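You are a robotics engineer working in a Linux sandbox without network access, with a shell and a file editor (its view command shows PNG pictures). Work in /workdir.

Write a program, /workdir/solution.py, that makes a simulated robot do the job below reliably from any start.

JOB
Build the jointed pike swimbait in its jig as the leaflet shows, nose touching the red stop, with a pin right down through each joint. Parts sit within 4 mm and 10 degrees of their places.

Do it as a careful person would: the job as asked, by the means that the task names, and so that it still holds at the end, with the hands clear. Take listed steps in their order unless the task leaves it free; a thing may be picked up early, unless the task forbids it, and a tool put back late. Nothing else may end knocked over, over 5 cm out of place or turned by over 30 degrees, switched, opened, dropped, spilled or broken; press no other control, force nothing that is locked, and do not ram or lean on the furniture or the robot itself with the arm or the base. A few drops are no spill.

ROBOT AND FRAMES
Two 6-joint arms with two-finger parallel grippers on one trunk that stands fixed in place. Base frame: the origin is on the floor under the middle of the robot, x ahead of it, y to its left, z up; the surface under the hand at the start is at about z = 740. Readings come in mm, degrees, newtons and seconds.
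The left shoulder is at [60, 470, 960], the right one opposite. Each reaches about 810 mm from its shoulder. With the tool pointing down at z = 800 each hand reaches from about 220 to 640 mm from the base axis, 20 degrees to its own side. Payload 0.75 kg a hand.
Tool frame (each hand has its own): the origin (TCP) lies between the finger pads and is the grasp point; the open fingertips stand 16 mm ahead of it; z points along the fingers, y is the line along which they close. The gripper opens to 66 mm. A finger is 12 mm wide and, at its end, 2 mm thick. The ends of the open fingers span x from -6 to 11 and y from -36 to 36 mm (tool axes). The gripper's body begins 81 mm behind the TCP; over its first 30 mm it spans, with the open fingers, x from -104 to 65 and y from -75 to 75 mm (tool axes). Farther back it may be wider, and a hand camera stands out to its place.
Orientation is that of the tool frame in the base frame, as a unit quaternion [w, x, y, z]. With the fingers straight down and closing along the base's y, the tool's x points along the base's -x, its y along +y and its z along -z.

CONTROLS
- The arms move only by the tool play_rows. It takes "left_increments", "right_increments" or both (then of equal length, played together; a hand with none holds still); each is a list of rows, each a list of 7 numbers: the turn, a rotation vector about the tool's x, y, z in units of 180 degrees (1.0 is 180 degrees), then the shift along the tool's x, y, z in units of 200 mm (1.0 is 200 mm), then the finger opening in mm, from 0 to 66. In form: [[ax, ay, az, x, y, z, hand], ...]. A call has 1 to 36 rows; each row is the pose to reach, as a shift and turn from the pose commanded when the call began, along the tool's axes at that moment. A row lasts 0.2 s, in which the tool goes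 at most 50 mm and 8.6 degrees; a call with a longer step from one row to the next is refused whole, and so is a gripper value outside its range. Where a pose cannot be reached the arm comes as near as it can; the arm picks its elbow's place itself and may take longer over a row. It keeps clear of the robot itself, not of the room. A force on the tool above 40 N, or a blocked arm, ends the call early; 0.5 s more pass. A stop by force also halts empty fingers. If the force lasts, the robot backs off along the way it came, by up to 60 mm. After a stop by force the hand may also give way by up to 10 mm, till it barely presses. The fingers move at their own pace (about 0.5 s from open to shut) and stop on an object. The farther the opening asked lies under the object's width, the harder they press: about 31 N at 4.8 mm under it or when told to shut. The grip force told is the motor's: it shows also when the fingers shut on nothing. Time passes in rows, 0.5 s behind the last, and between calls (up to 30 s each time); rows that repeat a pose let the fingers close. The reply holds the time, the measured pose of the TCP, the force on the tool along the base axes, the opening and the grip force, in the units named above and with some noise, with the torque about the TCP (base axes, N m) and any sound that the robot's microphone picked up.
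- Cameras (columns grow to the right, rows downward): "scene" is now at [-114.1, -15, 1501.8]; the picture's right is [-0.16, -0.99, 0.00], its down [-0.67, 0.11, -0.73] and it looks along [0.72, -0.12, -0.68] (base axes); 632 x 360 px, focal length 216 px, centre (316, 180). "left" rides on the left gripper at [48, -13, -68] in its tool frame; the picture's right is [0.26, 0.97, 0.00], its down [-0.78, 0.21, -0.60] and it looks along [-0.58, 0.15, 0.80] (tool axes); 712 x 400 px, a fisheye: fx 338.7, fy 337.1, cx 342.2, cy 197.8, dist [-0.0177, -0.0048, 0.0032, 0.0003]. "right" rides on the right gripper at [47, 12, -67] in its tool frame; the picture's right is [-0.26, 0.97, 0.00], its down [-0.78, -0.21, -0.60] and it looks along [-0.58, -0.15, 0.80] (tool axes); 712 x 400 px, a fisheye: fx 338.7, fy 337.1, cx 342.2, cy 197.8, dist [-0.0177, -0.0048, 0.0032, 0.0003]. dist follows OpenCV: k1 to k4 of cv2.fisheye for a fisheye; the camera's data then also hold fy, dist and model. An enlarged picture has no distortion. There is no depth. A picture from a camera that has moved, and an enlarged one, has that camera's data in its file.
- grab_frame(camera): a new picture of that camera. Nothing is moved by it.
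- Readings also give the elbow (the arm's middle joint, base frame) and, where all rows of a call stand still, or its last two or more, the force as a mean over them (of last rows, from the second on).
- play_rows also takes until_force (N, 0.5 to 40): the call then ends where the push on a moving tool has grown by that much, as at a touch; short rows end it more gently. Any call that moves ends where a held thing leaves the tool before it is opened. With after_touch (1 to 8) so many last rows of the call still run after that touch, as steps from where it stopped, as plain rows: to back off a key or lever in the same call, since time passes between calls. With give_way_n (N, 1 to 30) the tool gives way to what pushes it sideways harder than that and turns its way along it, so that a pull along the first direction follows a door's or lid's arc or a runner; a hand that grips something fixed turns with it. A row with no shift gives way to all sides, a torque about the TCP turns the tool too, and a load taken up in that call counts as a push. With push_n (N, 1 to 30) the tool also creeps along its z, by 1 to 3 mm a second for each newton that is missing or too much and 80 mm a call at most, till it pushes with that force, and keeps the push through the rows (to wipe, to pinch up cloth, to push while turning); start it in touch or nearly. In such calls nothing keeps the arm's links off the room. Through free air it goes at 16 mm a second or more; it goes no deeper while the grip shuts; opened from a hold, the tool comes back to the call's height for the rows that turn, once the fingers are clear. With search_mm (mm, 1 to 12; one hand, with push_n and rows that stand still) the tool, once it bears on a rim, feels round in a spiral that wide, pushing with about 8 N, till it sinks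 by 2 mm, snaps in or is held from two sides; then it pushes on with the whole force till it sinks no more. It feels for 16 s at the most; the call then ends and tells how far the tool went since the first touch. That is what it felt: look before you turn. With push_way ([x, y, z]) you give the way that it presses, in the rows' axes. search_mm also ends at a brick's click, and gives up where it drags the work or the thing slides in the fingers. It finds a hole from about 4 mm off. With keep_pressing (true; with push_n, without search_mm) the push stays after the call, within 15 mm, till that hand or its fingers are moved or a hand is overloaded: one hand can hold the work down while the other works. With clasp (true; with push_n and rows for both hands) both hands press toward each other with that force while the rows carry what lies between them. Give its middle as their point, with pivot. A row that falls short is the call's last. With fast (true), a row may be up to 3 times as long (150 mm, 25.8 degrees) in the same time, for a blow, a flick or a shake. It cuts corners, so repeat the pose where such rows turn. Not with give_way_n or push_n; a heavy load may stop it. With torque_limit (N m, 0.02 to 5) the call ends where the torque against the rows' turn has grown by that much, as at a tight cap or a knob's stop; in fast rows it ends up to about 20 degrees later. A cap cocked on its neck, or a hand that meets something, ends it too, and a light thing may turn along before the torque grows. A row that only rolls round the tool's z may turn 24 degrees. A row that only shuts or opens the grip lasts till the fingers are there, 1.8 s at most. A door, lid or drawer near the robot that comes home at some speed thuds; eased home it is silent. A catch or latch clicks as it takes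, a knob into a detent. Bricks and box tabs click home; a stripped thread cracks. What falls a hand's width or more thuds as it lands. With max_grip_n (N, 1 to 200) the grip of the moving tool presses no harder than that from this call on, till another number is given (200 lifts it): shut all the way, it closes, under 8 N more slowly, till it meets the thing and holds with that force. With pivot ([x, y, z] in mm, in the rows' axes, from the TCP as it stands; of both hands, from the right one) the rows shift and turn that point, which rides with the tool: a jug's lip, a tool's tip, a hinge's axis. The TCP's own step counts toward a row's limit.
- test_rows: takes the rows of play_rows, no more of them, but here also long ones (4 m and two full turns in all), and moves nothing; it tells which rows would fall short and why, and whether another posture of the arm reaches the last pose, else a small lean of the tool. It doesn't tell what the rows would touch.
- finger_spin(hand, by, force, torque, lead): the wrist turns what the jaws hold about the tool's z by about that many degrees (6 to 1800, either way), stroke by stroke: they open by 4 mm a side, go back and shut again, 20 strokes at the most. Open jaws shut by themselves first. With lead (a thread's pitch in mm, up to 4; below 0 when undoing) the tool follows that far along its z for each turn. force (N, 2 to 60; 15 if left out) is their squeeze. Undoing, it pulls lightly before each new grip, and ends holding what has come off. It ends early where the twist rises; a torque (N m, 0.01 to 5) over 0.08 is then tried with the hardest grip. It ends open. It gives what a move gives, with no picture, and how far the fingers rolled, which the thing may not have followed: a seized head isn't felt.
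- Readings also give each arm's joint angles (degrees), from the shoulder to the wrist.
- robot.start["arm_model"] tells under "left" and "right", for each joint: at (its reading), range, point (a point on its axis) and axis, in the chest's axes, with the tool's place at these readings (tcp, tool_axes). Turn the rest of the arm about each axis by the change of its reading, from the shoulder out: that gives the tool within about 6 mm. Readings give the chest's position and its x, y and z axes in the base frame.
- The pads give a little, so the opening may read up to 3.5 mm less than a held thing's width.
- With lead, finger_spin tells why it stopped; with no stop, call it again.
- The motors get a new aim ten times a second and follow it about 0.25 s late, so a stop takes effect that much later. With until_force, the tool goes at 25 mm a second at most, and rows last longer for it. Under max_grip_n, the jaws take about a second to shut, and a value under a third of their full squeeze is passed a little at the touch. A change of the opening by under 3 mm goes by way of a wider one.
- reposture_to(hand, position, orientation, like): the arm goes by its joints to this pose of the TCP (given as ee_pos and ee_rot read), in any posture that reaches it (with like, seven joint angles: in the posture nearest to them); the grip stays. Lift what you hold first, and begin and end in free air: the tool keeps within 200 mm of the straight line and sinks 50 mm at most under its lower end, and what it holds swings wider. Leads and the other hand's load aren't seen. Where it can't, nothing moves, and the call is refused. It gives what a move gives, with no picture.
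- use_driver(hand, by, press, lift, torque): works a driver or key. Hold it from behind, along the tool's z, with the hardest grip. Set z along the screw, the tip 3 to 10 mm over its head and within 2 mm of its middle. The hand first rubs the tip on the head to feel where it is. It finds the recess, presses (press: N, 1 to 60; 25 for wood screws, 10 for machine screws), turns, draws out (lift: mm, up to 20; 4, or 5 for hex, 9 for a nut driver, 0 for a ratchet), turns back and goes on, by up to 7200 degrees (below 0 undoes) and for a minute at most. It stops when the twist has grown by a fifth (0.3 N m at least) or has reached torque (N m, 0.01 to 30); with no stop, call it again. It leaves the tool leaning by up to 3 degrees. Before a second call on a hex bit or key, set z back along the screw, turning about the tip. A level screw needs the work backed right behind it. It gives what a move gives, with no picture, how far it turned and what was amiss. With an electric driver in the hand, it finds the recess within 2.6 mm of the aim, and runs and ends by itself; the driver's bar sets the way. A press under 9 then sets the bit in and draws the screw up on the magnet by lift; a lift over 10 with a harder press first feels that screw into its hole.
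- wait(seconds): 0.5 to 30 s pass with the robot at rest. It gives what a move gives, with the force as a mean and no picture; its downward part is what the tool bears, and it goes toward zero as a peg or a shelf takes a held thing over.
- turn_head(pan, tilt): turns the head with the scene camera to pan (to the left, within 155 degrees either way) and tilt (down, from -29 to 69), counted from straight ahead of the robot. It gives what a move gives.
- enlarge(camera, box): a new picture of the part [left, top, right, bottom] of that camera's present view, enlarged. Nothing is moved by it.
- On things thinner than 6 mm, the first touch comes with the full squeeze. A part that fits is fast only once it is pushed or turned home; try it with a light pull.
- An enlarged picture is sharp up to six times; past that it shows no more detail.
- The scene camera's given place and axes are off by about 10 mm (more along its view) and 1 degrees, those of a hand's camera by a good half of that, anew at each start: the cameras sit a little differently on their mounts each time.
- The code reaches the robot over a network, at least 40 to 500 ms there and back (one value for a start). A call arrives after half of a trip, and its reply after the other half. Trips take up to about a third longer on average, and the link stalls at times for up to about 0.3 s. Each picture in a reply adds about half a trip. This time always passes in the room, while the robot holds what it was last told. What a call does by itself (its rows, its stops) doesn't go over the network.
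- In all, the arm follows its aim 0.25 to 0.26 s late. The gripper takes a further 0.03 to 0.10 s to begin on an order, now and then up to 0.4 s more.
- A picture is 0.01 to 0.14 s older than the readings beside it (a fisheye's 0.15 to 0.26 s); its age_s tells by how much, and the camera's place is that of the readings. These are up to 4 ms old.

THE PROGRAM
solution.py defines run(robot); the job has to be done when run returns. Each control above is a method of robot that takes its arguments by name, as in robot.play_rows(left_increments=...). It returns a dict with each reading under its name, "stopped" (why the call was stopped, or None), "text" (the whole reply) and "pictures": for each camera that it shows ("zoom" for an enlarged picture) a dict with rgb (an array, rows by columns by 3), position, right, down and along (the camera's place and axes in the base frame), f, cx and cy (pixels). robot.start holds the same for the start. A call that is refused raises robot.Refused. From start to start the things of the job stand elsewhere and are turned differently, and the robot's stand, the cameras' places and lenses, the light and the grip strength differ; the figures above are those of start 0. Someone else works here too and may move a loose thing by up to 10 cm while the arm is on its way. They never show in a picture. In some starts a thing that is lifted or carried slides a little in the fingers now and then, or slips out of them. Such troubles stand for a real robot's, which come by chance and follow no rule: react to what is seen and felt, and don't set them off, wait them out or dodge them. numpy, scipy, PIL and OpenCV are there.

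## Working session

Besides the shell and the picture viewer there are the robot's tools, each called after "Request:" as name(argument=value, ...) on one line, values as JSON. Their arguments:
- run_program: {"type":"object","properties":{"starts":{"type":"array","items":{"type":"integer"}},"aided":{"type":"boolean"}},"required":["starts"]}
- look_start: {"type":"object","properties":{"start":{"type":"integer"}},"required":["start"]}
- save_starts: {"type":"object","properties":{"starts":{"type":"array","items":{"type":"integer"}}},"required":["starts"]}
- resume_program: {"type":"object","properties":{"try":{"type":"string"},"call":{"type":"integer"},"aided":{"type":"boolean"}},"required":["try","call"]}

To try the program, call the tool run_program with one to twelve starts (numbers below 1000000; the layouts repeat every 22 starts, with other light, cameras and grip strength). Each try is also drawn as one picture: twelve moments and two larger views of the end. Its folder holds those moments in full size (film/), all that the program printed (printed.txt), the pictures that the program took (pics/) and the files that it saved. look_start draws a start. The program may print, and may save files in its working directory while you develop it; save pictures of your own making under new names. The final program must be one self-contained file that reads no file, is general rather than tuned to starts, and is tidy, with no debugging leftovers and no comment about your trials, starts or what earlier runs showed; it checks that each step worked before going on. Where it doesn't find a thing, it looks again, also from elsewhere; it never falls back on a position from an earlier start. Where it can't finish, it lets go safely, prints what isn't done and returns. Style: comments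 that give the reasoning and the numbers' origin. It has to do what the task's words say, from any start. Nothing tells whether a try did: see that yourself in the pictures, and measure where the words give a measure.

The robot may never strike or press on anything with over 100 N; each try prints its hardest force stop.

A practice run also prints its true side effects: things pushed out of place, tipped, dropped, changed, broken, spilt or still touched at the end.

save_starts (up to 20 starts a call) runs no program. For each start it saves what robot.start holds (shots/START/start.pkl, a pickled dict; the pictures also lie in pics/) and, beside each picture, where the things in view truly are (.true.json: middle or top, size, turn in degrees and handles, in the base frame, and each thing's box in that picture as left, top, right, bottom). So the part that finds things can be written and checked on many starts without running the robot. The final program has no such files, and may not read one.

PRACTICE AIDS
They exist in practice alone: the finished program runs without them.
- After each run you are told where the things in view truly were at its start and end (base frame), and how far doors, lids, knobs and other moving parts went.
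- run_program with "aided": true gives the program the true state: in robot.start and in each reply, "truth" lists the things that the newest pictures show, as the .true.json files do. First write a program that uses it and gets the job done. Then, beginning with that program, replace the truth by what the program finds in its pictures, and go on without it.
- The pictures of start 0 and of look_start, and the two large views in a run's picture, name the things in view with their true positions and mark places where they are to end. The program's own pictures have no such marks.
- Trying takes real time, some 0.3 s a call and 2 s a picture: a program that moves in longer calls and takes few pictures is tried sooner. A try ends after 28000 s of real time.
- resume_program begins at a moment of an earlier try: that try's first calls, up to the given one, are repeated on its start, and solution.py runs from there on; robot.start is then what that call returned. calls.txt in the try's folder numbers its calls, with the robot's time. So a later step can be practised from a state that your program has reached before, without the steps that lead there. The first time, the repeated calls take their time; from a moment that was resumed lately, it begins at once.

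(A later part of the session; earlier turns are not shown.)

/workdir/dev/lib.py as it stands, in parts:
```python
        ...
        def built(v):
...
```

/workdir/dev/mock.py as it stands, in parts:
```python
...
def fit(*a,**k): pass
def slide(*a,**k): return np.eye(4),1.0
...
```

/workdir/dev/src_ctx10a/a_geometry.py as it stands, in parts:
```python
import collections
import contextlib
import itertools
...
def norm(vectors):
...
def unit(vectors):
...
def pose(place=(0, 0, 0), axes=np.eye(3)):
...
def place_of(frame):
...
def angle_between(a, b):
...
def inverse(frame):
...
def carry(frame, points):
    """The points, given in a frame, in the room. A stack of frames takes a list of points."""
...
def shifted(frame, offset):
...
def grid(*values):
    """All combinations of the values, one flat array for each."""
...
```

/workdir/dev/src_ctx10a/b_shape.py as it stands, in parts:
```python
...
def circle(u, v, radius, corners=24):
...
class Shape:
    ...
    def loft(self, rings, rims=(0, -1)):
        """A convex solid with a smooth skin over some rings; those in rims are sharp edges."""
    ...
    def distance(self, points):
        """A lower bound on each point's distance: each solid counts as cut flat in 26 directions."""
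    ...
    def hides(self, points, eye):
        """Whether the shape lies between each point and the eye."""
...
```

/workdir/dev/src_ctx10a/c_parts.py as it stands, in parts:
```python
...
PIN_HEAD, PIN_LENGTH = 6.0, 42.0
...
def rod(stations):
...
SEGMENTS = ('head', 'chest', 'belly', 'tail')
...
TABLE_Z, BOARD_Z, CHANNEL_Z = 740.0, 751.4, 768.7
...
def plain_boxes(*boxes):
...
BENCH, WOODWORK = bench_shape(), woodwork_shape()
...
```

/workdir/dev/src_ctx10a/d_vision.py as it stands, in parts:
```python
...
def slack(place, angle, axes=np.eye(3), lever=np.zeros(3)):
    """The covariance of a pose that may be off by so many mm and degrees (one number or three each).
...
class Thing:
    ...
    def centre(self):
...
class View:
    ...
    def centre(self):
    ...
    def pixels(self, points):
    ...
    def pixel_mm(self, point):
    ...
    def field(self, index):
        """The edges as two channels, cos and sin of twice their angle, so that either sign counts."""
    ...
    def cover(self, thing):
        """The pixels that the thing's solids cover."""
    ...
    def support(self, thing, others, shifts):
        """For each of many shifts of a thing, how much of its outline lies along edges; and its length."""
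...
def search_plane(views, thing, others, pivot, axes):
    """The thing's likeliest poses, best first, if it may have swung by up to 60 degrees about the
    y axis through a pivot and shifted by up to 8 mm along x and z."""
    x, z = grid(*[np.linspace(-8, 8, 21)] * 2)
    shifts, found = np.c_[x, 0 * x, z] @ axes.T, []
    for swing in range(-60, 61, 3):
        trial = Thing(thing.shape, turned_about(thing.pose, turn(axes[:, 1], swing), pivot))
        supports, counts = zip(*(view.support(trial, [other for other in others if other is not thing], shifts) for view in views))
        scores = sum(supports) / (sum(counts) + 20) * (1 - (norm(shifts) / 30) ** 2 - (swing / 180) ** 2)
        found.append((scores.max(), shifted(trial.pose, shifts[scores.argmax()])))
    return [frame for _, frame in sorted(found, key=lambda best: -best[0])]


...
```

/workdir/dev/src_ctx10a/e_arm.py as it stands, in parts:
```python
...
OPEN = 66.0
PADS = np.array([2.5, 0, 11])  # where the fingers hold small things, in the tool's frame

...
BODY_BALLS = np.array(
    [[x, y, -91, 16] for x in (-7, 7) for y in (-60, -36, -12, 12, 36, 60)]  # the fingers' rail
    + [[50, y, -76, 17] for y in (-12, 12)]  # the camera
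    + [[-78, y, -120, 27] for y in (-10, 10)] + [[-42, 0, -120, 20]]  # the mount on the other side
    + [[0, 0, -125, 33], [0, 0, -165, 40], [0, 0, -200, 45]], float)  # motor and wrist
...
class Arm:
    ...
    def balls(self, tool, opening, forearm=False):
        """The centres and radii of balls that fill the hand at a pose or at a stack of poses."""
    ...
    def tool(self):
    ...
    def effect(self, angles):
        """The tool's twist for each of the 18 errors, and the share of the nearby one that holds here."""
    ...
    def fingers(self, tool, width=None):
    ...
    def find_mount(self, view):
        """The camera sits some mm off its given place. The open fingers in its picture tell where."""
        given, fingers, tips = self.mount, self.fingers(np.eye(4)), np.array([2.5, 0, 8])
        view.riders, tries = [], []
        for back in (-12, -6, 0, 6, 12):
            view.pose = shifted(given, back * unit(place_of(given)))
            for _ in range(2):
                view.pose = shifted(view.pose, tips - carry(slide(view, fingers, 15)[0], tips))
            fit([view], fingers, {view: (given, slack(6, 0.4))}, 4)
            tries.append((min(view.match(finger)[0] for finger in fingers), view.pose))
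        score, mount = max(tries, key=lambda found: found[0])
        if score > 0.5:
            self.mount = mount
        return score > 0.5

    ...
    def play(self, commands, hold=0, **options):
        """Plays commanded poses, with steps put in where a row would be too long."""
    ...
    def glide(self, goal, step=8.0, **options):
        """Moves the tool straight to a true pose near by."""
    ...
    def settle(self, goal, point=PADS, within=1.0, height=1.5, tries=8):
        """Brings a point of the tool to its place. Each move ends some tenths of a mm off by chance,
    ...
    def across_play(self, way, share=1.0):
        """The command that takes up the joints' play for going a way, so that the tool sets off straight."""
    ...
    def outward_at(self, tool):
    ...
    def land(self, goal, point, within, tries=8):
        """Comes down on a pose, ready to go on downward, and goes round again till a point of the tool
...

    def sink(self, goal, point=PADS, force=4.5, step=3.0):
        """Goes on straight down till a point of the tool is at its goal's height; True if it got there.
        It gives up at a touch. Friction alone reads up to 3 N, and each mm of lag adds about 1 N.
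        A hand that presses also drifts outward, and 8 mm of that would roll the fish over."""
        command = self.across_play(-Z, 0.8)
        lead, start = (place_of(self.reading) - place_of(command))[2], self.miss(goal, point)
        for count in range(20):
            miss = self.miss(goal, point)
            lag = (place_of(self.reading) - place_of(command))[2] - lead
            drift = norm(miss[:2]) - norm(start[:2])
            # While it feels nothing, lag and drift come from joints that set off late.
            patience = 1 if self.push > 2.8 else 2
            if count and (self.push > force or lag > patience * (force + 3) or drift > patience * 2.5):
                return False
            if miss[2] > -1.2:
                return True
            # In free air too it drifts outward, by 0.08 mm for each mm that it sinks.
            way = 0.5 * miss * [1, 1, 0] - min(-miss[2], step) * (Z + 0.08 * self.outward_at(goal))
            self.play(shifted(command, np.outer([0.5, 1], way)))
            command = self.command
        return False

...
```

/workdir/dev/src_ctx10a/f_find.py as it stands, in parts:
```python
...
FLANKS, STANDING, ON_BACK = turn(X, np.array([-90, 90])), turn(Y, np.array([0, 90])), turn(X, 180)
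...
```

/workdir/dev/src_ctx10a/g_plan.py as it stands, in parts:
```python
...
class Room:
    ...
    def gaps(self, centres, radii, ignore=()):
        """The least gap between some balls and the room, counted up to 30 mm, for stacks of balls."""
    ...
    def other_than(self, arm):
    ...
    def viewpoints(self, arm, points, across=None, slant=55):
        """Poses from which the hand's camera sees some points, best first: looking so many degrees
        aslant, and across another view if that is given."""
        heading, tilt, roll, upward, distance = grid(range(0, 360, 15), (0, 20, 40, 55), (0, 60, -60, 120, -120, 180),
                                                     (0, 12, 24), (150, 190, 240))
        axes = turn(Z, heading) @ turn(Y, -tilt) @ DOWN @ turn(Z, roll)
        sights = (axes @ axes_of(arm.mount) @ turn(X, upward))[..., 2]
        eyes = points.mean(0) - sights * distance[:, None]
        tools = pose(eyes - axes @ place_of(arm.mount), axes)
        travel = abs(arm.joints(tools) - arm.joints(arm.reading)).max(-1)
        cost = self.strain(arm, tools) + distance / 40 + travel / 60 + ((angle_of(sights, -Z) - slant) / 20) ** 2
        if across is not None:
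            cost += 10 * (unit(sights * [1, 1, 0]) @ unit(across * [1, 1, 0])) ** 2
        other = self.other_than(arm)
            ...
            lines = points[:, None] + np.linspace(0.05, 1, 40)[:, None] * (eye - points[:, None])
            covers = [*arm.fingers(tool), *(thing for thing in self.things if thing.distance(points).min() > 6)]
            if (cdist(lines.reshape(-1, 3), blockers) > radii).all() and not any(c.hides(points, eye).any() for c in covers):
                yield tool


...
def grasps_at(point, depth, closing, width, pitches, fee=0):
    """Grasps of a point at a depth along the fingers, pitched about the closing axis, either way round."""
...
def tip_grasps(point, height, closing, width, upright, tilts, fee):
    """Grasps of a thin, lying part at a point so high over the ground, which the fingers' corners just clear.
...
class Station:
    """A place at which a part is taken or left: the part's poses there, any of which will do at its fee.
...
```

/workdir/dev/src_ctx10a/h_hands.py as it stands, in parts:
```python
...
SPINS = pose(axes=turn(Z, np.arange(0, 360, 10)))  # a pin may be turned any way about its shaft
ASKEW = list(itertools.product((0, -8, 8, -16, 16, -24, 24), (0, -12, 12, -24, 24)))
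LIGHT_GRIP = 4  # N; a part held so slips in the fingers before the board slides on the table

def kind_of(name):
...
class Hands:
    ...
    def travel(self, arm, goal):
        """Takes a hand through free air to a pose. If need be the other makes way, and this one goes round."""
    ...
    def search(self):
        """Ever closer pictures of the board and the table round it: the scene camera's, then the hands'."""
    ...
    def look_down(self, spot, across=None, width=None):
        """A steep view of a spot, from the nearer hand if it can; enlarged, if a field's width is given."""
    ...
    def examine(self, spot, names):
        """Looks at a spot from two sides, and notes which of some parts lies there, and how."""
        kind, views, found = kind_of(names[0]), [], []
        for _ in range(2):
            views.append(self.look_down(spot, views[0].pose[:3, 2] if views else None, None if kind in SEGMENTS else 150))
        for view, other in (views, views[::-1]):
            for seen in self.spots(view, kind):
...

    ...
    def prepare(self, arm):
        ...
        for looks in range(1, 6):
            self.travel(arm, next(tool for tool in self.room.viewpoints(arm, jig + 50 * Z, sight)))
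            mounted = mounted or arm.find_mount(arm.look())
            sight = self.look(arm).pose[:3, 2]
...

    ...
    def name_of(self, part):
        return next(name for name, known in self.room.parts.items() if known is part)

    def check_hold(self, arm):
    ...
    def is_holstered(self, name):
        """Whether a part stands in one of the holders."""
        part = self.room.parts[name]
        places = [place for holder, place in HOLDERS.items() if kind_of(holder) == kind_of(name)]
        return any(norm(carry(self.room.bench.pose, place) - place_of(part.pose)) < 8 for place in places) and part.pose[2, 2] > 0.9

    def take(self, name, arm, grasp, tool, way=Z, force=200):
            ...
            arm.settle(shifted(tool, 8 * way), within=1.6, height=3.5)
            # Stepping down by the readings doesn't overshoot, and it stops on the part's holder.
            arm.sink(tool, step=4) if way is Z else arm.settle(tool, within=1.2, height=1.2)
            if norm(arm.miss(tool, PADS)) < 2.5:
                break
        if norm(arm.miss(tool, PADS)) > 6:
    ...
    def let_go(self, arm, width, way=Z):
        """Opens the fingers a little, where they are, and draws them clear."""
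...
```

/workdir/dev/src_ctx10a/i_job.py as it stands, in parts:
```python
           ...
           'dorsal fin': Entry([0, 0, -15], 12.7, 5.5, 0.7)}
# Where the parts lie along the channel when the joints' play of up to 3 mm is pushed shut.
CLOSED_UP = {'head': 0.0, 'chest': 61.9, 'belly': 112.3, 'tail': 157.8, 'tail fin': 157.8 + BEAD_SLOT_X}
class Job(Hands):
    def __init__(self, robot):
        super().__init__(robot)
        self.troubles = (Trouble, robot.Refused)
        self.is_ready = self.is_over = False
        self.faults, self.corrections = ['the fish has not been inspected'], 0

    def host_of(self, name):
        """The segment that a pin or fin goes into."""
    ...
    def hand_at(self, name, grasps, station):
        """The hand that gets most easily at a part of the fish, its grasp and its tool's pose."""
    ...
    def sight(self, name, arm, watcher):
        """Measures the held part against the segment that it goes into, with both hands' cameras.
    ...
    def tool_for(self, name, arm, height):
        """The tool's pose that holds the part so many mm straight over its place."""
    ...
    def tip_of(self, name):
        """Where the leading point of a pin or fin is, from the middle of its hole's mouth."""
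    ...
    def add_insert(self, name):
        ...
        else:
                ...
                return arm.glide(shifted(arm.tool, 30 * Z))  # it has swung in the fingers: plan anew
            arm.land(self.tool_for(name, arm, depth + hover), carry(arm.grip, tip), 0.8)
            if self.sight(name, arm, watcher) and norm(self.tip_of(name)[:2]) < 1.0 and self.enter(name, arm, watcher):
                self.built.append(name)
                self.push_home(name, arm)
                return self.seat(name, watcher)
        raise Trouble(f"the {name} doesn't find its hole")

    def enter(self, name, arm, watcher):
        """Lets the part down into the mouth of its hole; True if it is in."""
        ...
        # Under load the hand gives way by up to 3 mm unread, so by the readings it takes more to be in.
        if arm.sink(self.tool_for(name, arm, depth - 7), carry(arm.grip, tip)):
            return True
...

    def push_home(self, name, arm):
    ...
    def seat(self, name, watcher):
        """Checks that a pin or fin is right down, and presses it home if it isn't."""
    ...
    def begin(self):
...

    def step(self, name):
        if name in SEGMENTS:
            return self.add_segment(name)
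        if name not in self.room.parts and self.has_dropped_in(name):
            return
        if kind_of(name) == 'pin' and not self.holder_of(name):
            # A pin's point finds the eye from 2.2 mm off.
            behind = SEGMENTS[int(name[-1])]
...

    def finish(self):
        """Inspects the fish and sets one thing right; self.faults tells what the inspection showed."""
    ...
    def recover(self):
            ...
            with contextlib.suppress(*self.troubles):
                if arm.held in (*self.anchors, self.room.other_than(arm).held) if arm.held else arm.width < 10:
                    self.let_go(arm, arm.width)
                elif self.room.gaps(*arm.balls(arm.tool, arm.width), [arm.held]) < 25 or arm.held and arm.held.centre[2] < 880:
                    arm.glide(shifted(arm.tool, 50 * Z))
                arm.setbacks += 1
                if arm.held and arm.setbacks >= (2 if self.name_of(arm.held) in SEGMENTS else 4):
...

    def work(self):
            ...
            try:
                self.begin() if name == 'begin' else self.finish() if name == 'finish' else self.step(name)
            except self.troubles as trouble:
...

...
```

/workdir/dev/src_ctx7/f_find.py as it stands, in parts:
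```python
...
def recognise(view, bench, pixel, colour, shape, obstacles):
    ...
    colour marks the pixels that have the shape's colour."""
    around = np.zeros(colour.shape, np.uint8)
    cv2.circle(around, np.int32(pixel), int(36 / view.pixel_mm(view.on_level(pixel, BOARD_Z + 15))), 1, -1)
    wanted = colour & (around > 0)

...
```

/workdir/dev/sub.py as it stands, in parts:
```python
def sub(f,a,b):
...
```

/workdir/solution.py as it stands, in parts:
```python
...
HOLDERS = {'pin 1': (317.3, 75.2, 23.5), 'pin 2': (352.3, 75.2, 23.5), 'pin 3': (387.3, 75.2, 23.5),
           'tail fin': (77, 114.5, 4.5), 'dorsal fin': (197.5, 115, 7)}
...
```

```bash
cd /workdir && cat > dev/s5.py <<'E'
import glob,re,sys,numpy as np
rows=[]
for f in sorted(glob.glob('runs/0[3-9][0-9]_start*/log.txt')):
    L=open(f).read().splitlines(); side=None
    for i,l in enumerate(L):
        m=re.search(r'land (\w)',l)
        if m: side=m.group(1)
        m=re.search(r'SIGHT (pin|tail fin|dorsal fin).*? True .*?tip \[(.*?)\] axis \[(.*?)\]',l)
        if m and i+1<len(L) and ' sink ' in L[i+1]:
            tip=np.array(m.group(2).split(),float)
            if np.hypot(*tip[:2])>1.05 or tip[2]<2: continue
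            ok='True' in L[i+1]; after=None
            if not ok:
                for k in L[i+2:i+9]:
                    n=re.search(r'SIGHT.*?tip \[(.*?)\]',k)
                    if n: after=np.array(n.group(1).split(),float); break
                ok=after is not None and after[2]<-1.5 and np.hypot(*after[:2])<1.5
            rows.append((m.group(1),side,f[5:-8],tip,ok,after))
for kind in ('pin','tail fin','dorsal fin'):
    for side in 'lr':
        R=[r for r in rows if r[0]==kind and r[1]==side]
        if not R: continue
        T=np.array([r[3] for r in R]); ok=np.array([r[4] for r in R])
        print(kind,side,len(R),'ok',ok.sum(),'mean tip ok',T[ok].mean(0).round(2),'fail',T[~ok].mean(0).round(2) if (~ok).any() else None)
        for r in R:
            if not r[4]: print('    ',r[2],r[3],r[5])
E
python3 dev/s5.py
```

```text
pin l 12 ok 12 mean tip ok [ 0.32 -0.08  8.56] fail None
pin r 90 ok 88 mean tip ok [-0.07  0.03  8.13] fail [-0.2  -0.15  7.4 ]
     034_start92 [-0.1 -0.3  7. ] [-1.4  0.8  3. ]
     035_start120 [-0.3 -0.   7.8] [-1.9 -1.6  0.9]
tail fin r 50 ok 30 mean tip ok [0.05 0.26 4.97] fail [-0.08 -0.03  4.82]
     031_start73 [-0.5  0.   5.9] [-0.6 -0.  -0.9]
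     031_start80 [ 0.1 -0.1  5.4] [-0.9  1.  -0.8]
     031_start80 [-0.2  0.5  3.6] [-0.7  1.2 -1.1]
     031_start80 [-0.3 -0.7  3.4] [ 0.3 -1.5 -2.2]
     034_start102 [-0.2 -0.   4.4] [-0.9  0.7 -0.8]
     034_start102 [0.5 0.5 4.3] [-0.4  2.2 -1.1]
     034_start103 [-0.4 -0.3  4.9] [-0.1 -1.  -1.2]
     034_start106 [-0.2  0.5  3.8] [-0.8  1.4 -1. ]
     034_start106 [0.8 0.2 8. ] [ 0.  -0.4 -1. ]
     035_start112 [0.3 0.5 5.6] [ 0.4 -1.   0.3]
     035_start112 [-0.7  0.5  5.3] [ 0.3  0.8 -0.6]
     035_start112 [ 0.1 -0.1  5.6] [-0.2 -0.2 -0.6]
     035_start112 [ 0.2 -0.4  4.6] [-0.4  2.6 -0.6]
     035_start112 [-0.2  0.6  4.9] [-0.1  1.   0.1]
     035_start112 [-0.2 -0.7  3.7] [-0.2  0.   0.9]
     035_start112 [ 0.  -0.6  4.6] [0.  1.8 0.6]
     035_start112 [ 0.2 -0.6  4.1] [-0.3  0.2  0.7]
     035_start113 [-0.4 -0.5  3.6] [-0.6  0.5 -1.3]
     035_start114 [ 0.1 -0.5  5. ] [-0.9  0.8 -1.1]
     035_start114 [-0.5  0.6  5.7] [-1.   1.8 -1.2]
dorsal fin l 6 ok 5 mean tip ok [ 0.36 -0.24  8.22] fail [ 0.5 -0.5  5.8]
     034_start92 [ 0.5 -0.5  5.8] [ 1.2 -0.1 -0.8]
dorsal fin r 34 ok 25 mean tip ok [-0.09 -0.18  5.57] fail [-0.29 -0.06  5.7 ]
     031_start73 [-0.1 -0.2  6.3] [-0.3  0.5  0. ]
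     031_start73 [-0.4  0.1  4.8] [-0.3  0.1 -0.3]
     034_start103 [-0.5 -0.4  6.6] [-0.6  0.6 -0.1]
     034_start96 [-0.5 -0.1  5.7] [ 0.8 -0.8 -1.1]
     034_start96 [0.6 0.3 5.4] [ 0.6  1.5 -1.1]
     034_start96 [-1.   0.1  5.9] [ 0.1 -1.3 -0.9]
     035_start118 [-0.5 -0.8  4.9] [ 0.6 -1.3  0. ]
     035_start119 [-0.3  0.4  6.4] [ 1.4 -2.3 -0.3]
     035_start119 [0.1 0.1 5.3] [ 0.3  1.6 -0.6]
```

```bash
cd /workdir && cat dev/sub.py && cat > /tmp/e1.py <<'E'
exec(open('/workdir/dev/sub.py').read())
sub('i_job', """# Where the parts lie along the channel""",
"""# No camera sees well along the closing axis, so after each miss a part is aimed so many mm aside along it.
# Toward the shoulder comes first: from that rim, the hand's drift under pressure carries the part in.
ASIDES = (0, 0.5, 0, 1.2, -0.6, 0.6, 1.8, -1.2)
# Where the parts lie along the channel""")
sub('i_job', """        self.faults, self.corrections = ['the fish has not been inspected'], 0
""", """        self.faults, self.corrections = ['the fish has not been inspected'], 0
        self.misses = collections.Counter()  # how often each pin or fin has come down beside its hole
""")
sub('i_job', """            arm.land(self.tool_for(name, arm, depth + hover), carry(arm.grip, tip), 0.8)
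            if self.sight(name, arm, watcher) and norm(self.tip_of(name)[:2]) < 1.0 and self.enter(name, arm, watcher):
                self.built.append(name)
                self.push_home(name, arm)
                return self.seat(name, watcher)
""", """            across = unit(arm.tool[:3, 1] * [1, 1, 0])
            aside = -ASIDES[self.misses[name] % len(ASIDES)] * across * np.sign(across @ arm.outward_at(arm.tool))
            arm.land(shifted(self.tool_for(name, arm, depth + hover), aside), carry(arm.grip, tip), 0.8)
            if self.sight(name, arm, watcher) and norm((self.tip_of(name) - aside)[:2]) < 1.0:
                if self.enter(name, arm, watcher, aside):
                    self.built.append(name)
                    self.push_home(name, arm)
                    return self.seat(name, watcher)
                self.misses[name] += 1
""")
sub('i_job', "def enter(self, name, arm, watcher):", "def enter(self, name, arm, watcher, aside):")
sub('i_job', "if arm.sink(self.tool_for(name, arm, depth - 7), carry(arm.grip, tip)):", "if arm.sink(shifted(self.tool_for(name, arm, depth - 7), aside), carry(arm.grip, tip)):")
sub('h_hands', """        for _ in range(2):
            arm.sink(shifted(tool, -90 * Z), step=5)
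""", """        for _ in range(2):
            if arm.push < TOUCH:
                arm.sink(shifted(tool, -90 * Z), step=5)
""")
sub('e_arm', "def sink(self, goal, point=PADS, force=4.5, step=3.0):", "def sink(self, goal, point=PADS, force=TOUCH, step=3.0):")
sub('e_arm', """PADS = np.array([2.5, 0, 11])""", """TOUCH = 4.5  # N; in free air the joints' friction alone reads up to 3
PADS = np.array([2.5, 0, 11])""")
sub('e_arm', "It gives up at a touch. Friction alone reads up to 3 N, and each mm of lag adds about 1 N.", "It gives up at a touch, which shows as force and as lag: about 1 mm for each N.")
E
python3 /tmp/e1.py; awk 'length>120 {print FILENAME":"FNR": "$0}' src/*.py; python3 -m pyflakes --version; python3 -m pycodestyle --version
```

```text
def sub(f,a,b):
    f='/workdir/'+f; s=open(f).read(); assert s.count(a)==1,(f,s.count(a),a); open(f,'w').write(s.replace(a,b))
def between(f,a,z,b):
    """replaces from the start of a up to (not including) z"""
    f='/workdir/'+f; s=open(f).read(); assert s.count(a)==1,(f,s.count(a),a); i=s.index(a); j=s.index(z,i+len(a)) if z else len(s); open(f,'w').write(s[:i]+b+s[j:])
src/c_parts.py:47:     shape.loft(rod([(-PIN_LENGTH, 0.4), (3.2 - PIN_LENGTH, 1.9), (6 - PIN_LENGTH, 1.75)]), rims=(0,))  # the barbed point
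src/d_vision.py:151:         edges = cv2.remap(self.field(index), np.float32(self.pixels(points + shifts[:, None]) / 2 ** index), None, cv2.INTER_LINEAR)
src/d_vision.py:222:         supports, counts = zip(*(view.support(trial, [other for other in others if other is not thing], shifts) for view in views))
src/e_arm.py:141:         effect[..., :6] = np.swapaxes(np.concatenate([np.cross(axes, place_of(tool)[..., None, :] - points), axes], -1), -1, -2)
src/e_arm.py:326:             self.play([*shifted(self.across_play(Z), np.outer([0, 6, 22], Z)), *shifted(command, path), shifted(command, back)])
src/f_find.py:53:         bench = Thing(BENCH, pose(np.r_[corners.mean(0), CHANNEL_Z] - middle, axes), slack([30, 30, 0.1], [0.01, 0.01, 3]))
src/f_find.py:68:             cells = tuple(grid(*(np.arange(c.min(), c.max() + 1) for c in self.cells(carry(thing.pose, thing.shape.corners)))))
src/f_find.py:76:         return tuple(np.clip((points[..., k] - self.CORNER[k]) / self.CELL, 0, self.COUNTS[k] - 1).astype(int) for k in (0, 1))
src/f_find.py:100:                 yield Thing(shape, frame, slack([10, 10, 0.7], [4, 4, 15]) if is_flat else slack([10, 10, 3], [9, 9, 15]))
src/f_find.py:107:     around = cv2.circle(np.zeros(colour.shape, np.uint8), np.int32(view.pixels(spot)), int(shape.radius / view.pixel_mm(spot)), 1, -1)
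src/f_find.py:114:         return (cover & wanted).sum() / (wanted.sum() + 1) * min(1, 0.4 + (1 + (kind == 'pin')) * (cover & colour).sum() / (cover.sum() + 1))
src/f_find.py:117:     for rest, yaw in itertools.product([*FLANKS, *STANDING, ON_BACK] if is_big else FLANKS, np.arange(0, 360, 15 if is_big else 7.5)):
src/g_plan.py:64:                 rows = np.maximum(norm(np.diff(place_of(tools), axis=0)) / 44, angle_between(tools[1:], tools[:-1]) / 7.6)
src/g_plan.py:103:             if (cdist(lines.reshape(-1, 3), blockers) > radii).all() and not any(c.hides(points, eye).any() for c in covers):
src/g_plan.py:158:         return [grasp for upright in (0, 180) for grasp in tip_grasps([14, 0, 0], 2.8, Z, 18, upright, range(-40, 50, 10), 1)]
src/g_plan.py:160:         return [grasp for upright in (-90, 90) for grasp in tip_grasps([0, 0, -9], 1.7, X, 14.6, upright, range(-40, 50, 10), 1)]
src/g_plan.py:211:                 gap = np.minimum(room.gaps(centres, radii, [part]), (part.shape.distance(body) - BODY_BALLS[:, 3]).min(-1)).min(-1)
src/g_plan.py:229:     spots = spots[(np.ptp(heights[:, norm(around) < 42], axis=1) < 1) & (heights[:, norm(around) < 62].max(1) < BOARD_Z + 1)]
src/h_hands.py:129:             if spot[0] > 170 and y < (190 if -190 < x < 430 else 300) and least < len(patch) * view.pixel_mm(spot) ** 2 < most:
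src/h_hands.py:162:             return carry(self.room.bench.pose, sorted(([x, y, -15] for x in xs for y in ys), key=lambda at: abs(at[0] - 150) + abs(at[1])))
src/h_hands.py:187:             views.append(self.look_down(spot, views[0].pose[:3, 2] if views else None, None if kind in SEGMENTS else 150))
src/h_hands.py:224:                     room.unknown = [Thing(plain_boxes((-40, 40, -40, 40, -40, 35)), pose(spot)) for spot in [part.centre, *spots[1:]]]
src/h_hands.py:295:             fit(views, [part], {part: (start, slack([1.5, 0.8, 1.5], [3, 6, 3], axes, part.centre - pads))}, 2.5, things)
src/h_hands.py:360:         return any(norm(carry(self.room.bench.pose, place) - place_of(part.pose)) < 8 for place in places) and part.pose[2, 2] > 0.9
src/h_hands.py:383:             arm.sink(shifted(tool, -5 * Z), force=3.5, step=2)  # a thin thing is only caught with the tips on the ground
src/h_hands.py:392:             grip, closing = (grip @ SPINS)[angle_between(grasp.pose @ grip @ SPINS, np.eye(4)).argmin()], np.sign(closing[1]) * Y
src/h_hands.py:452:                 grasps = grasps + [grasp for grasp, cost in zip(spares, costs) if not grasp.fee or cost < min(costs) + 6]
src/i_job.py:187:         self.slide(name, arm, shifted(place, (CLOSED_UP[name] - 0.7 - carry(inverse(bench), place_of(place))[0]) * bench[:3, 0]))
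src/i_job.py:319:         arm, grasp, tool = self.hand_at(name, grasps_at([0, 0, 0], 18, Y, 0, range(-25, 30, 5)), Station(part.pose @ SPINS))
src/i_job.py:386:                 elif self.room.gaps(*arm.balls(arm.tool, arm.width), [arm.held]) < 25 or arm.held and arm.held.centre[2] < 880:Traceback (most recent call last):
  File "/tmp/e1.py", line 2, in <module>
    sub('i_job', """# Where the parts lie along the channel""",
    ~~~^^^^^^^^^^^^^^^^^^^^^^^^^^^^^^^^^^^^^^^^^^^^^^^^^^^^^^^^
    """# No camera sees well along the closing axis, so after each miss a part is aimed so many mm aside along it.
    ^^^^^^^^^^^^^^^^^^^^^^^^^^^^^^^^^^^^^^^^^^^^^^^^^^^^^^^^^^^^^^^^^^^^^^^^^^^^^^^^^^^^^^^^^^^^^^^^^^^^^^^^^^^^^^
    # Toward the shoulder comes first: from that rim, the hand's drift under pressure carries the part in.
    ^^^^^^^^^^^^^^^^^^^^^^^^^^^^^^^^^^^^^^^^^^^^^^^^^^^^^^^^^^^^^^^^^^^^^^^^^^^^^^^^^^^^^^^^^^^^^^^^^^^^^^
    ASIDES = (0, 0.5, 0, 1.2, -0.6, 0.6, 1.8, -1.2)
    ^^^^^^^^^^^^^^^^^^^^^^^^^^^^^^^^^^^^^^^^^^^^^^^
    # Where the parts lie along the channel""")
    ^^^^^^^^^^^^^^^^^^^^^^^^^^^^^^^^^^^^^^^^^^^
  File "<string>", line 2, in sub
FileNotFoundError: [Errno 2] No such file or directory: '/workdir/i_job'
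python3.13: No module named pyflakes
python3.13: No module named pycodestyle
```

```bash
cd /workdir && sed -i "s/^sub('\([a-z]_[a-z]*\)'/sub('src\/\1.py'/" /tmp/e1.py && python3 /tmp/e1.py && cat > /tmp/e2.py <<'E'
exec(open('/workdir/dev/sub.py').read())
def S(f,a,b): sub('src/'+f+'.py',a,b)
S('a_geometry', "import collections\nimport contextlib", '''"""Builds the jointed pike swimbait in its jig.

The arms' readings are some mm and degrees off, and the joints need half a mm. So nothing is placed by
the readings alone: the kit's shapes are fitted to the edges in the cameras' pictures, which tells where
the parts are, where the hands are against the jig, and how a part sits in the fingers.

The scene camera finds the board and the loose segments. A planner picks the hand and the grasp for each
part, with a stop on the table or a change of hands where no one grasp serves at both ends. Segments are
set down in the channel and slid home; pins and fins are steered into their holes while the other hand's
camera looks on. Each step is checked, what has moved or fallen is looked for, and at the end the fish
is inspected and set straight.
"""

import collections
import contextlib''')
S('c_parts', """    shape.loft(rod([(-PIN_LENGTH, 0.4), (3.2 - PIN_LENGTH, 1.9), (6 - PIN_LENGTH, 1.75)]), rims=(0,))  # the barbed point
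""", """    barbed_point = rod([(-PIN_LENGTH, 0.4), (3.2 - PIN_LENGTH, 1.9), (6 - PIN_LENGTH, 1.75)])
    shape.loft(barbed_point, rims=(0,))
""")
S('d_vision', """        edges = cv2.remap(self.field(index), np.float32(self.pixels(points + shifts[:, None]) / 2 ** index), None, cv2.INTER_LINEAR)
""", """        pixels = np.float32(self.pixels(points + shifts[:, None]) / 2 ** index)
        edges = cv2.remap(self.field(index), pixels, None, cv2.INTER_LINEAR)
""")
S('d_vision', """    shifts, found = np.c_[x, 0 * x, z] @ axes.T, []
""", """    shifts, found = np.c_[x, 0 * x, z] @ axes.T, []
    others = [other for other in others if other is not thing]
""")
S('d_vision', "view.support(trial, [other for other in others if other is not thing], shifts)", "view.support(trial, others, shifts)")
S('e_arm', """        effect[..., :6] = np.swapaxes(np.concatenate([np.cross(axes, place_of(tool)[..., None, :] - points), axes], -1), -1, -2)
""", """        swings = np.cross(axes, place_of(tool)[..., None, :] - points)
        effect[..., :6] = np.swapaxes(np.concatenate([swings, axes], -1), -1, -2)
""")
S('e_arm', """            self.play([*shifted(self.across_play(Z), np.outer([0, 6, 22], Z)), *shifted(command, path), shifted(command, back)])
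""", """            rise = shifted(self.across_play(Z), np.outer([0, 6, 22], Z))
            self.play([*rise, *shifted(command, path), shifted(command, back)])
""")
S('f_find', """        bench = Thing(BENCH, pose(np.r_[corners.mean(0), CHANNEL_Z] - middle, axes), slack([30, 30, 0.1], [0.01, 0.01, 3]))
""", """        origin = np.r_[corners.mean(0), CHANNEL_Z] - middle
        bench = Thing(BENCH, pose(origin, axes), slack([30, 30, 0.1], [0.01, 0.01, 3]))
""")
S('f_find', """            cells = tuple(grid(*(np.arange(c.min(), c.max() + 1) for c in self.cells(carry(thing.pose, thing.shape.corners)))))
""", """            corners = self.cells(carry(thing.pose, thing.shape.corners))
            cells = tuple(grid(*(np.arange(index.min(), index.max() + 1) for index in corners)))
""")
S('f_find', """        return tuple(np.clip((points[..., k] - self.CORNER[k]) / self.CELL, 0, self.COUNTS[k] - 1).astype(int) for k in (0, 1))
""", """        cells = np.clip((points[..., :2] - self.CORNER) / self.CELL, 0, self.COUNTS - 1).astype(int)
        return cells[..., 0], cells[..., 1]
""")
S('f_find', """                yield Thing(shape, frame, slack([10, 10, 0.7], [4, 4, 15]) if is_flat else slack([10, 10, 3], [9, 9, 15]))
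""", """                height, tilt = (0.7, 4) if is_flat else (3, 9)
                yield Thing(shape, frame, slack([10, 10, height], [tilt, tilt, 15]))
""")
S('f_find', """    around = cv2.circle(np.zeros(colour.shape, np.uint8), np.int32(view.pixels(spot)), int(shape.radius / view.pixel_mm(spot)), 1, -1)
""", """    around = np.zeros(colour.shape, np.uint8)
    cv2.circle(around, np.int32(view.pixels(spot)), int(shape.radius / view.pixel_mm(spot)), 1, -1)
""")
S('f_find', """        return (cover & wanted).sum() / (wanted.sum() + 1) * min(1, 0.4 + (1 + (kind == 'pin')) * (cover & colour).sum() / (cover.sum() + 1))
""", """        tinted = (cover & colour).sum() / (cover.sum() + 1) * (2 if kind == 'pin' else 1)  # only its head is brass
        return (cover & wanted).sum() / (wanted.sum() + 1) * min(1, 0.4 + tinted)
""")
S('f_find', """    for rest, yaw in itertools.product([*FLANKS, *STANDING, ON_BACK] if is_big else FLANKS, np.arange(0, 360, 15 if is_big else 7.5)):
""", """    rests, yaw_step = ([*FLANKS, *STANDING, ON_BACK], 15) if is_big else (FLANKS, 7.5)
    for rest, yaw in itertools.product(rests, np.arange(0, 360, yaw_step)):
""")
S('g_plan', """                rows = np.maximum(norm(np.diff(place_of(tools), axis=0)) / 44, angle_between(tools[1:], tools[:-1]) / 7.6)
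                rows = np.r_[0, np.cumsum(rows + 1e-6)]
""", """                lengths, turns = norm(np.diff(place_of(tools), axis=0)), angle_between(tools[1:], tools[:-1])
                rows = np.r_[0, np.cumsum(np.maximum(lengths / 44, turns / 7.6) + 1e-6)]  # 88 % of a row's limits
""")
S('g_plan', """            covers = [*arm.fingers(tool), *(thing for thing in self.things if thing.distance(points).min() > 6)]
            if (cdist(lines.reshape(-1, 3), blockers) > radii).all() and not any(c.hides(points, eye).any() for c in covers):
                yield tool
""", """            if (cdist(lines.reshape(-1, 3), blockers) <= radii).any():
                continue
            covers = [*arm.fingers(tool), *(thing for thing in self.things if thing.distance(points).min() > 6)]
            if not any(cover.hides(points, eye).any() for cover in covers):
                yield tool
""")
S('g_plan', """        return [grasp for upright in (0, 180) for grasp in tip_grasps([14, 0, 0], 2.8, Z, 18, upright, range(-40, 50, 10), 1)]
""", """        return [grasp for upright in (0, 180)
                for grasp in tip_grasps([14, 0, 0], 2.8, Z, 18, upright, range(-40, 50, 10), 1)]
""")
S('g_plan', """        return [grasp for upright in (-90, 90) for grasp in tip_grasps([0, 0, -9], 1.7, X, 14.6, upright, range(-40, 50, 10), 1)]
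""", """        return [grasp for upright in (-90, 90)
                for grasp in tip_grasps([0, 0, -9], 1.7, X, 14.6, upright, range(-40, 50, 10), 1)]
""")
S('g_plan', """                gap = np.minimum(room.gaps(centres, radii, [part]), (part.shape.distance(body) - BODY_BALLS[:, 3]).min(-1)).min(-1)
""", """                to_part = (part.shape.distance(body) - BODY_BALLS[:, 3]).min(-1)
                gap = np.minimum(room.gaps(centres, radii, [part]), to_part).min(-1)
""")
S('g_plan', """    spots = spots[(np.ptp(heights[:, norm(around) < 42], axis=1) < 1) & (heights[:, norm(around) < 62].max(1) < BOARD_Z + 1)]
""", """    is_level = np.ptp(heights[:, norm(around) < 42], axis=1) < 1
    spots = spots[is_level & (heights[:, norm(around) < 62].max(1) < BOARD_Z + 1)]
""")
S('h_hands', """            if spot[0] > 170 and y < (190 if -190 < x < 430 else 300) and least < len(patch) * view.pixel_mm(spot) ** 2 < most:
""", """            area = len(patch) * view.pixel_mm(spot) ** 2
            if spot[0] > 170 and y < (190 if -190 < x < 430 else 300) and least < area < most:
""")
S('h_hands', """            return carry(self.room.bench.pose, sorted(([x, y, -15] for x in xs for y in ys), key=lambda at: abs(at[0] - 150) + abs(at[1])))
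""", """            from_jig = sorted(([x, y, -15] for x in xs for y in ys), key=lambda at: abs(at[0] - 150) + abs(at[1]))
            return carry(self.room.bench.pose, from_jig)
""")
S('h_hands', """        kind, views, found = kind_of(names[0]), [], []
        for _ in range(2):
            views.append(self.look_down(spot, views[0].pose[:3, 2] if views else None, None if kind in SEGMENTS else 150))
""", """        kind, found = kind_of(names[0]), []
        width = None if kind in SEGMENTS else 150
        views = [self.look_down(spot, None, width)]
        views.append(self.look_down(spot, views[0].pose[:3, 2], width))
""")
S('h_hands', """                    room.unknown = [Thing(plain_boxes((-40, 40, -40, 40, -40, 35)), pose(spot)) for spot in [part.centre, *spots[1:]]]
""", """                    room.unknown = [Thing(ANY_PART, pose(spot)) for spot in [part.centre, *spots[1:]]]
""")
S('h_hands', """LIGHT_GRIP = 4""", """ANY_PART = plain_boxes((-40, 40, -40, 40, -40, 35))  # room for the longest segment, however it lies
LIGHT_GRIP = 4""")
S('h_hands', """            fit(views, [part], {part: (start, slack([1.5, 0.8, 1.5], [3, 6, 3], axes, part.centre - pads))}, 2.5, things)
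""", """            doubt = slack([1.5, 0.8, 1.5], [3, 6, 3], axes, part.centre - pads)
            fit(views, [part], {part: (start, doubt)}, 2.5, things)
""")
S('h_hands', """        return any(norm(carry(self.room.bench.pose, place) - place_of(part.pose)) < 8 for place in places) and part.pose[2, 2] > 0.9
""", """        return norm(carry(self.room.bench.pose, places) - place_of(part.pose)).min() < 8 and part.pose[2, 2] > 0.9
""")
S('h_hands', """            arm.sink(shifted(tool, -5 * Z), force=3.5, step=2)  # a thin thing is only caught with the tips on the ground
""", """            # A thin, lying thing is only caught with the tips on the ground.
            arm.sink(shifted(tool, -5 * Z), force=3.5, step=2)
""")
S('h_hands', """            grip, closing = (grip @ SPINS)[angle_between(grasp.pose @ grip @ SPINS, np.eye(4)).argmin()], np.sign(closing[1]) * Y
""", """            grip = (grip @ SPINS)[angle_between(grasp.pose @ grip @ SPINS, np.eye(4)).argmin()]
            closing = np.sign(closing[1]) * Y
""")
S('h_hands', """                grasps = grasps + [grasp for grasp, cost in zip(spares, costs) if not grasp.fee or cost < min(costs) + 6]
""", """                limit = min(costs) + 6
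                grasps = grasps + [grasp for grasp, cost in zip(spares, costs) if not grasp.fee or cost < limit]
""")
S('h_hands', """            arm.sink(tool, step=4) if way is Z else arm.settle(tool, within=1.2, height=1.2)
""", """            if way is Z:
                arm.sink(tool, step=4)
            else:
                arm.settle(tool, within=1.2, height=1.2)
""")
S('h_hands', """            # Stepping down by the readings doesn't overshoot, and it stops on the part's holder.
            if way is Z:
                arm.sink(tool, step=4)
""", """            if way is Z:
                arm.sink(tool, step=4)  # this doesn't overshoot, and it stops on the part's holder
""")
S('i_job', """        self.slide(name, arm, shifted(place, (CLOSED_UP[name] - 0.7 - carry(inverse(bench), place_of(place))[0]) * bench[:3, 0]))
""", """        along = CLOSED_UP[name] - 0.7 - carry(inverse(bench), place_of(place))[0]
        self.slide(name, arm, shifted(place, along * bench[:3, 0]))
""")
S('i_job', """        part = self.room.parts[name]
        arm, grasp, tool = self.hand_at(name, grasps_at([0, 0, 0], 18, Y, 0, range(-25, 30, 5)), Station(part.pose @ SPINS))
""", """        part, tips_on_head = self.room.parts[name], grasps_at([0, 0, 0], 18, Y, 0, range(-25, 30, 5))
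        arm, _, tool = self.hand_at(name, tips_on_head, Station(part.pose @ SPINS))
""")
S('i_job', """                if arm.held in (*self.anchors, self.room.other_than(arm).held) if arm.held else arm.width < 10:
                    self.let_go(arm, arm.width)
                elif self.room.gaps(*arm.balls(arm.tool, arm.width), [arm.held]) < 25 or arm.held and arm.held.centre[2] < 880:
                    arm.glide(shifted(arm.tool, 50 * Z))
""", """                is_low = arm.held and arm.held.centre[2] < CHANNEL_Z + 110
                if arm.held in (*self.anchors, self.room.other_than(arm).held) if arm.held else arm.width < 10:
                    self.let_go(arm, arm.width)
                elif is_low or self.room.gaps(*arm.balls(arm.tool, arm.width), [arm.held]) < 25:
                    arm.glide(shifted(arm.tool, 50 * Z))
""")
S('i_job', """    def step(self, name):
        if name in SEGMENTS:
""", """    def step(self, name):
        if name == 'begin':
            return self.begin()
        if name == 'finish':
            return self.finish()
        if name in SEGMENTS:
""")
S('i_job', "self.begin() if name == 'begin' else self.finish() if name == 'finish' else self.step(name)", "self.step(name)")
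E
python3 /tmp/e2.py; awk 'length>120 {print FILENAME":"FNR": "$0}' src/*.py; cat dev/build.py; cat dev/mock.py | head -60
```

```text
import glob,sys
s=''.join(open(f).read() for f in sorted(glob.glob('/workdir/src/[a-z]_*.py')))
for extra in sys.argv[1:]:
    s+='\n\n'+(open('/workdir/dev/'+extra).read() if extra.endswith('.py') else extra+'\n')
open('/workdir/solution.py','w').write(s)
compile(s,'solution.py','exec')
print(len(s.splitlines()),'lines')
"""python3 dev/mock.py starts... : runs solution.py (dbg build) on a kinematic mock with vision stubbed"""
import sys,os,pickle,json,time
src=open('/workdir/solution.py').read()
exec(compile(src,'solution.py','exec'))
def truth(s):
    th={}
    for c in ['scene','left','right']:
        for t in json.load(open(f'/workdir/shots/{s}/pics/000_{c}.true.json'))['things']: th[t['name']]=t
    return th
class Mock:
    Refused=RuntimeError
    def __init__(m,s):
        m.start=pickle.load(open(f'/workdir/shots/{s}/start.pkl','rb')); m.r={k:v for k,v in m.start.items() if k!='pictures'}; m.cmd={}; m.t=0; m.w=20; m.rng=np.random.default_rng(s)
        for side in('left','right'):
            w,x,y,z=m.r[side+'_ee_rot']; m.cmd[side]=pose(m.r[side+'_ee_pos'],Rotation.from_quat([x,y,z,w]).as_matrix())
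    def reply(m,**k): return dict(m.r,time=m.t,stopped=None,text='',**k)
    def play_rows(m,**k):
        for side in('left','right'):
            rows=k.get(side+'_increments')
            if rows:
                rows=np.array(rows); assert len(rows)<=36 and np.isfinite(rows).all()
                P=m.cmd[side]@pose(rows[:,3:6]*200,spin(rows[:,:3]*np.pi)); Q=np.concatenate([m.cmd[side][None],P])
                assert norm(np.diff(place_of(Q),axis=0)).max()<50 and angle_between(Q[1:],Q[:-1]).max()<8.6
                arm=DBG.job.arms[side=='right']; q=arm.joints(P[-1]); m.cmd[side]=P[-1]
                R=arm.chain(q-arm.SAG*q[1]-arm.taken)[2]; R=shifted(R,m.rng.normal(0,.3,3))
                x,y,z,w=Rotation.from_matrix(axes_of(R)).as_quat(); m.r[side+'_ee_pos']=list(place_of(R)); m.r[side+'_ee_rot']=[w,x,y,z]
                if rows[-1,6]>0: m.r[side+'_width']=rows[-1,6]
                elif m.r[side+'_width']>m.w+8: m.r[side+'_width']=m.w-.7
                m.t+=.2*len(rows)+.7
        return m.reply()
    def turn_head(m,**k): return m.reply()
    def wait(m,**k): return m.reply()
    def grab_frame(m,camera,box=None):
        p=dict(m.start['pictures'][camera]); p['rgb']=p['rgb'][:8,:8]; return m.reply(pictures={camera:p})
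    enlarge=grab_frame
def find_room(self):
    sh={4:50,14:50,8:-50}.get(S,0); b=Thing(BENCH,pose([485,175.5+sh,CHANNEL_Z],turn(Z,-90))); self.room=Room(b,self.arms)
    for k,t in truth(S).items():
        if k.startswith('pike'):
            n=k.split()[1]; ax=turn(Z,t['yaw'])@(turn(X,90) if t['tilt']>60 else np.eye(3))
            self.room.parts[n]=Thing(SHAPES[n],pose(np.array(t['centre'])-ax@SHAPES[n].centre,ax))
    for n,h in HOLDERS.items(): self.room.parts[n]=Thing(SHAPES[kind_of(n)],b.pose@pose(h))
Hands.find_room=find_room; Hands.survey=lambda s,*a,**k:None
def fit(*a,**k): pass
def slide(*a,**k): return np.eye(4),1.0
def match(*a,**k): return .9
def tint(*a,**k): return .9
View.match=lambda *a,**k:(.9,200)
Arm.find_mount=lambda *a:True
Arm.is_placed=lambda *a:True
Arm.learn=lambda s,v:None
wrap(Hands,'take',lambda s,n,arm,g,*a,**k:setattr(s.link.robot,'w',g.width))
if os.path.exists('/workdir/dev/mock_extra.py'): exec(open('/workdir/dev/mock_extra.py').read())
for S in map(int,sys.argv[1:]):
    os.makedirs(f'/tmp/mock/{S}',exist_ok=True); os.chdir(f'/tmp/mock/{S}'); DBG.calls=0; DBG.pics=[]; DBG.moves=[]; t0=time.time()
    R=Mock(S); run(R); print('start',S,'built',len(DBG.job.built),'calls',DBG.calls,'sim %.0f'%R.t,'cpu %.0f'%(time.time()-t0),flush=True)
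```

```bash
cd /workdir && cat > /tmp/e3.py <<'E'
exec(open('/workdir/dev/sub.py').read())
def S(f,a,b): sub('src/'+f+'.py',a,b)
S('i_job', """                is_low = arm.held and arm.held.centre[2] < CHANNEL_Z + 110
                if arm.held in (*self.anchors, self.room.other_than(arm).held) if arm.held else arm.width < 10:
                    self.let_go(arm, arm.width)
""", """                is_borne = arm.held and arm.held in (*self.anchors, self.room.other_than(arm).held)
                is_low = arm.held and arm.held.centre[2] < CHANNEL_Z + 110
                if is_borne or (not arm.held and arm.width < 10):
                    self.let_go(arm, arm.width)
""")
S('i_job', """        self.troubles = (Trouble, robot.Refused)
""", """        # A picture that shows too little can leave a fit with nothing to work on; that is a trouble too.
        self.troubles = (Trouble, robot.Refused, ValueError, LookupError, cv2.error)
""")
S('h_hands', """            self.travel(arm, next(tool for tool in self.room.viewpoints(arm, jig + 50 * Z, sight)))
""", """            tool = next(self.room.viewpoints(arm, jig + 50 * Z, sight), None)
            if tool is None:
                break
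            self.travel(arm, tool)
""")
S('h_hands', """        return next(name for name, known in self.room.parts.items() if known is part)
""", """        return {known: name for name, known in self.room.parts.items()}[part]
""")
E
python3 /tmp/e3.py; python3 dev/build.py dbg.py && (for s in 0 4 8 7; do python3 dev/mock.py $s > /tmp/mock_$s.txt 2>&1 & done; wait; tail -n 3 /tmp/mock_{0,4,8,7}.txt); cat > dev/unused.py <<'E'
import ast,collections,re
s=''.join(open(f).read() for f in sorted(__import__('glob').glob('/workdir/src/[a-z]_*.py')))
t=ast.parse(s); names=collections.Counter()
for n in ast.walk(t):
    if isinstance(n,ast.Name) and isinstance(n.ctx,ast.Load): names[n.id]+=1
    if isinstance(n,ast.Attribute) and isinstance(n.ctx,ast.Load): names[n.attr]+=1
for n in ast.walk(t):
    if isinstance(n,(ast.FunctionDef,ast.ClassDef)) and not names[n.name] and not n.name.startswith('__'): print('unused def',n.name)
    if isinstance(n,ast.Attribute) and isinstance(n.ctx,ast.Store) and not names[n.attr]: print('unused attr',n.attr)
    if isinstance(n,ast.FunctionDef):
        loads={m.id for m in ast.walk(n) if isinstance(m,ast.Name) and isinstance(m.ctx,ast.Load)}
        for m in ast.walk(n):
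            if isinstance(m,ast.Name) and isinstance(m.ctx,ast.Store) and m.id not in loads and m.id!='_': print('unused local',n.name,m.id)
        for a in n.args.args:
            if a.arg not in loads and a.arg!='self': print('unused arg',n.name,a.arg)
for n in t.body:
    if isinstance(n,ast.Assign):
        for m in ast.walk(n):
            if isinstance(m,ast.Name) and isinstance(m.ctx,ast.Store) and not names[m.id]: print('unused global',m.id)
E
python3 dev/unused.py
```

```text
2605 lines
==> /tmp/mock_0.txt <==
ValueError: matmul: Input operand 1 has a mismatch in its core dimension 0, with gufunc signature (n?,k),(k,m?)->(n?,m?) (size 3 is different from 0)

start 0 built 0 calls 16 sim 36 cpu 1

==> /tmp/mock_4.txt <==
ValueError: matmul: Input operand 1 has a mismatch in its core dimension 0, with gufunc signature (n?,k),(k,m?)->(n?,m?) (size 3 is different from 0)

start 4 built 0 calls 15 sim 33 cpu 1

==> /tmp/mock_8.txt <==
ValueError: matmul: Input operand 1 has a mismatch in its core dimension 0, with gufunc signature (n?,k),(k,m?)->(n?,m?) (size 3 is different from 0)

start 8 built 0 calls 16 sim 37 cpu 1

==> /tmp/mock_7.txt <==
ValueError: matmul: Input operand 1 has a mismatch in its core dimension 0, with gufunc signature (n?,k),(k,m?)->(n?,m?) (size 3 is different from 0)

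start 7 built 0 calls 16 sim 36 cpu 1
```

```bash
cd /workdir && cat > /tmp/e4.py <<'E'
exec(open('/workdir/dev/sub.py').read())
def S(f,a,b): sub('src/'+f+'.py',a,b)
S('h_hands', """        part = self.room.parts[name]
        places = [place for holder, place in HOLDERS.items() if kind_of(holder) == kind_of(name)]
        return norm(carry(self.room.bench.pose, places) - place_of(part.pose)).min() < 8 and part.pose[2, 2] > 0.9
""", """        frame = inverse(self.room.bench.pose) @ self.room.parts[name].pose
        places = [place for holder, place in HOLDERS.items() if kind_of(holder) == kind_of(name)]
        return frame[2, 2] > 0.9 and any(norm(place_of(frame) - place) < 8 for place in places)
""")
E
python3 /tmp/e4.py; python3 dev/build.py dbg.py && (for s in 0 4 8 7; do python3 dev/mock.py $s > /tmp/mock_$s.txt 2>&1 & done; wait; tail -n 3 /tmp/mock_{0,4,8,7}.txt); grep -n "def holds\|def fit\|def slide" solution.py; sed -n 1,30p dev/t1.py; ls dev
```

```text
2605 lines
==> /tmp/mock_0.txt <==
The swimbait is built.
start 0 built 9 calls 336 sim 474 cpu 33

==> /tmp/mock_4.txt <==
The swimbait is built.
start 4 built 9 calls 328 sim 448 cpu 34

==> /tmp/mock_8.txt <==
The swimbait is built.
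start 8 built 9 calls 346 sim 482 cpu 47

==> /tmp/mock_7.txt <==
The swimbait is built.
start 7 built 9 calls 346 sim 478 cpu 44
235:    def holds(self, points):
617:def fit(views, things, free, reach, obstacles=()):
671:def slide(view, things, reach, obstacles=(), rolls=(0,), scales=(1,)):
1825:    def holds_as_planned(self, arm, views):
2198:    def slide(self, name, arm, place):
2222:    def slide_home(self, name, arm, place):
exec(open('/workdir/dev/base.py').read())
ims=[];R=[]
for s in map(int,sys.argv[1:]):
    L=pickle.load(open(f'runs/015_start{s}/log.pkl','rb'))
    v=View(L[1]); g=v.pose; t0=time.time(); b=find_bench(v); fix=v.pose@inverse(g)
    T=[t for t in L[0]['truth'] if t['name'].startswith('pike')]
    sh={4:50,14:50,8:-50}.get(s,0)
    toroom=b.pose@inverse(pose([485,175.5+sh,CHANNEL_Z],turn(Z,-90))); G=Ground([b])
    for p,t in zip(L[2:6],T):
        z=View(p); z.pose=fix@z.pose; c=carry(toroom,np.array(t['centre'],float))
        green=colour_mask(z,'head')
        pa=min(patches(green,150),key=lambda q:norm(q-z.pixels(c)).min())
        t0=time.time(); best={k:recognise([z],G,z.on_level(pa.mean(0),BOARD_Z+15),green,k) for k in SEGMENTS}
        k=max(best,key=lambda k:best[k][0]); th=best[k][1]; name=t['name'].split()[1]
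        P=inverse(toroom)@best[name][1].pose
        print(s,name,'OK ' if k==name else 'BAD',' '.join('%.2f'%best[k][0] for k in SEGMENTS),'d',(carry(P,SHAPES[name].centre)-t['centre']).round(0),'yaw %.0f/%.0f tilt %.0f/%.0f'%(np.degrees(np.arctan2(P[1,0],P[0,0])),t['yaw'],angle_of(P[:3,2],Z),t['tilt']),'t %.1f'%(time.time()-t0),flush=True)
_resume.py
a5.py
a5b.py
base.py
build.py
crop.py
dbg.py
e1.py
e2.py
e3.py
e4.py
e5.py
e6.py
ev.sh
f1.py
f2.py
f3.py
f4.py
f5.py
f6.py
f7.py
f8.py
g1.py
g2.py
g3.py
g4.py
g5.py
lg.sh
lib.py
load.py
log.py
mock.py
mock_extra.py
mont.py
mv.py
params.json
plot.py
poses005.pkl
res.py
s1.py
s2.py
s3.py
s4.py
s5.py
shapes_p.py
show.py
sm.sh
src_ctx10a
src_ctx4
src_ctx5
src_ctx6
src_ctx7
src_ctx9a
sub.py
t1.py
t10.py
t11.py
t12.py
t13.py
t2.py
t7.py
t8.py
t9.py
unused.py
x1.py
x2.py
x3.py
x4.py
x5.py
x6.py
x7.py
x8.py
y1.py
```

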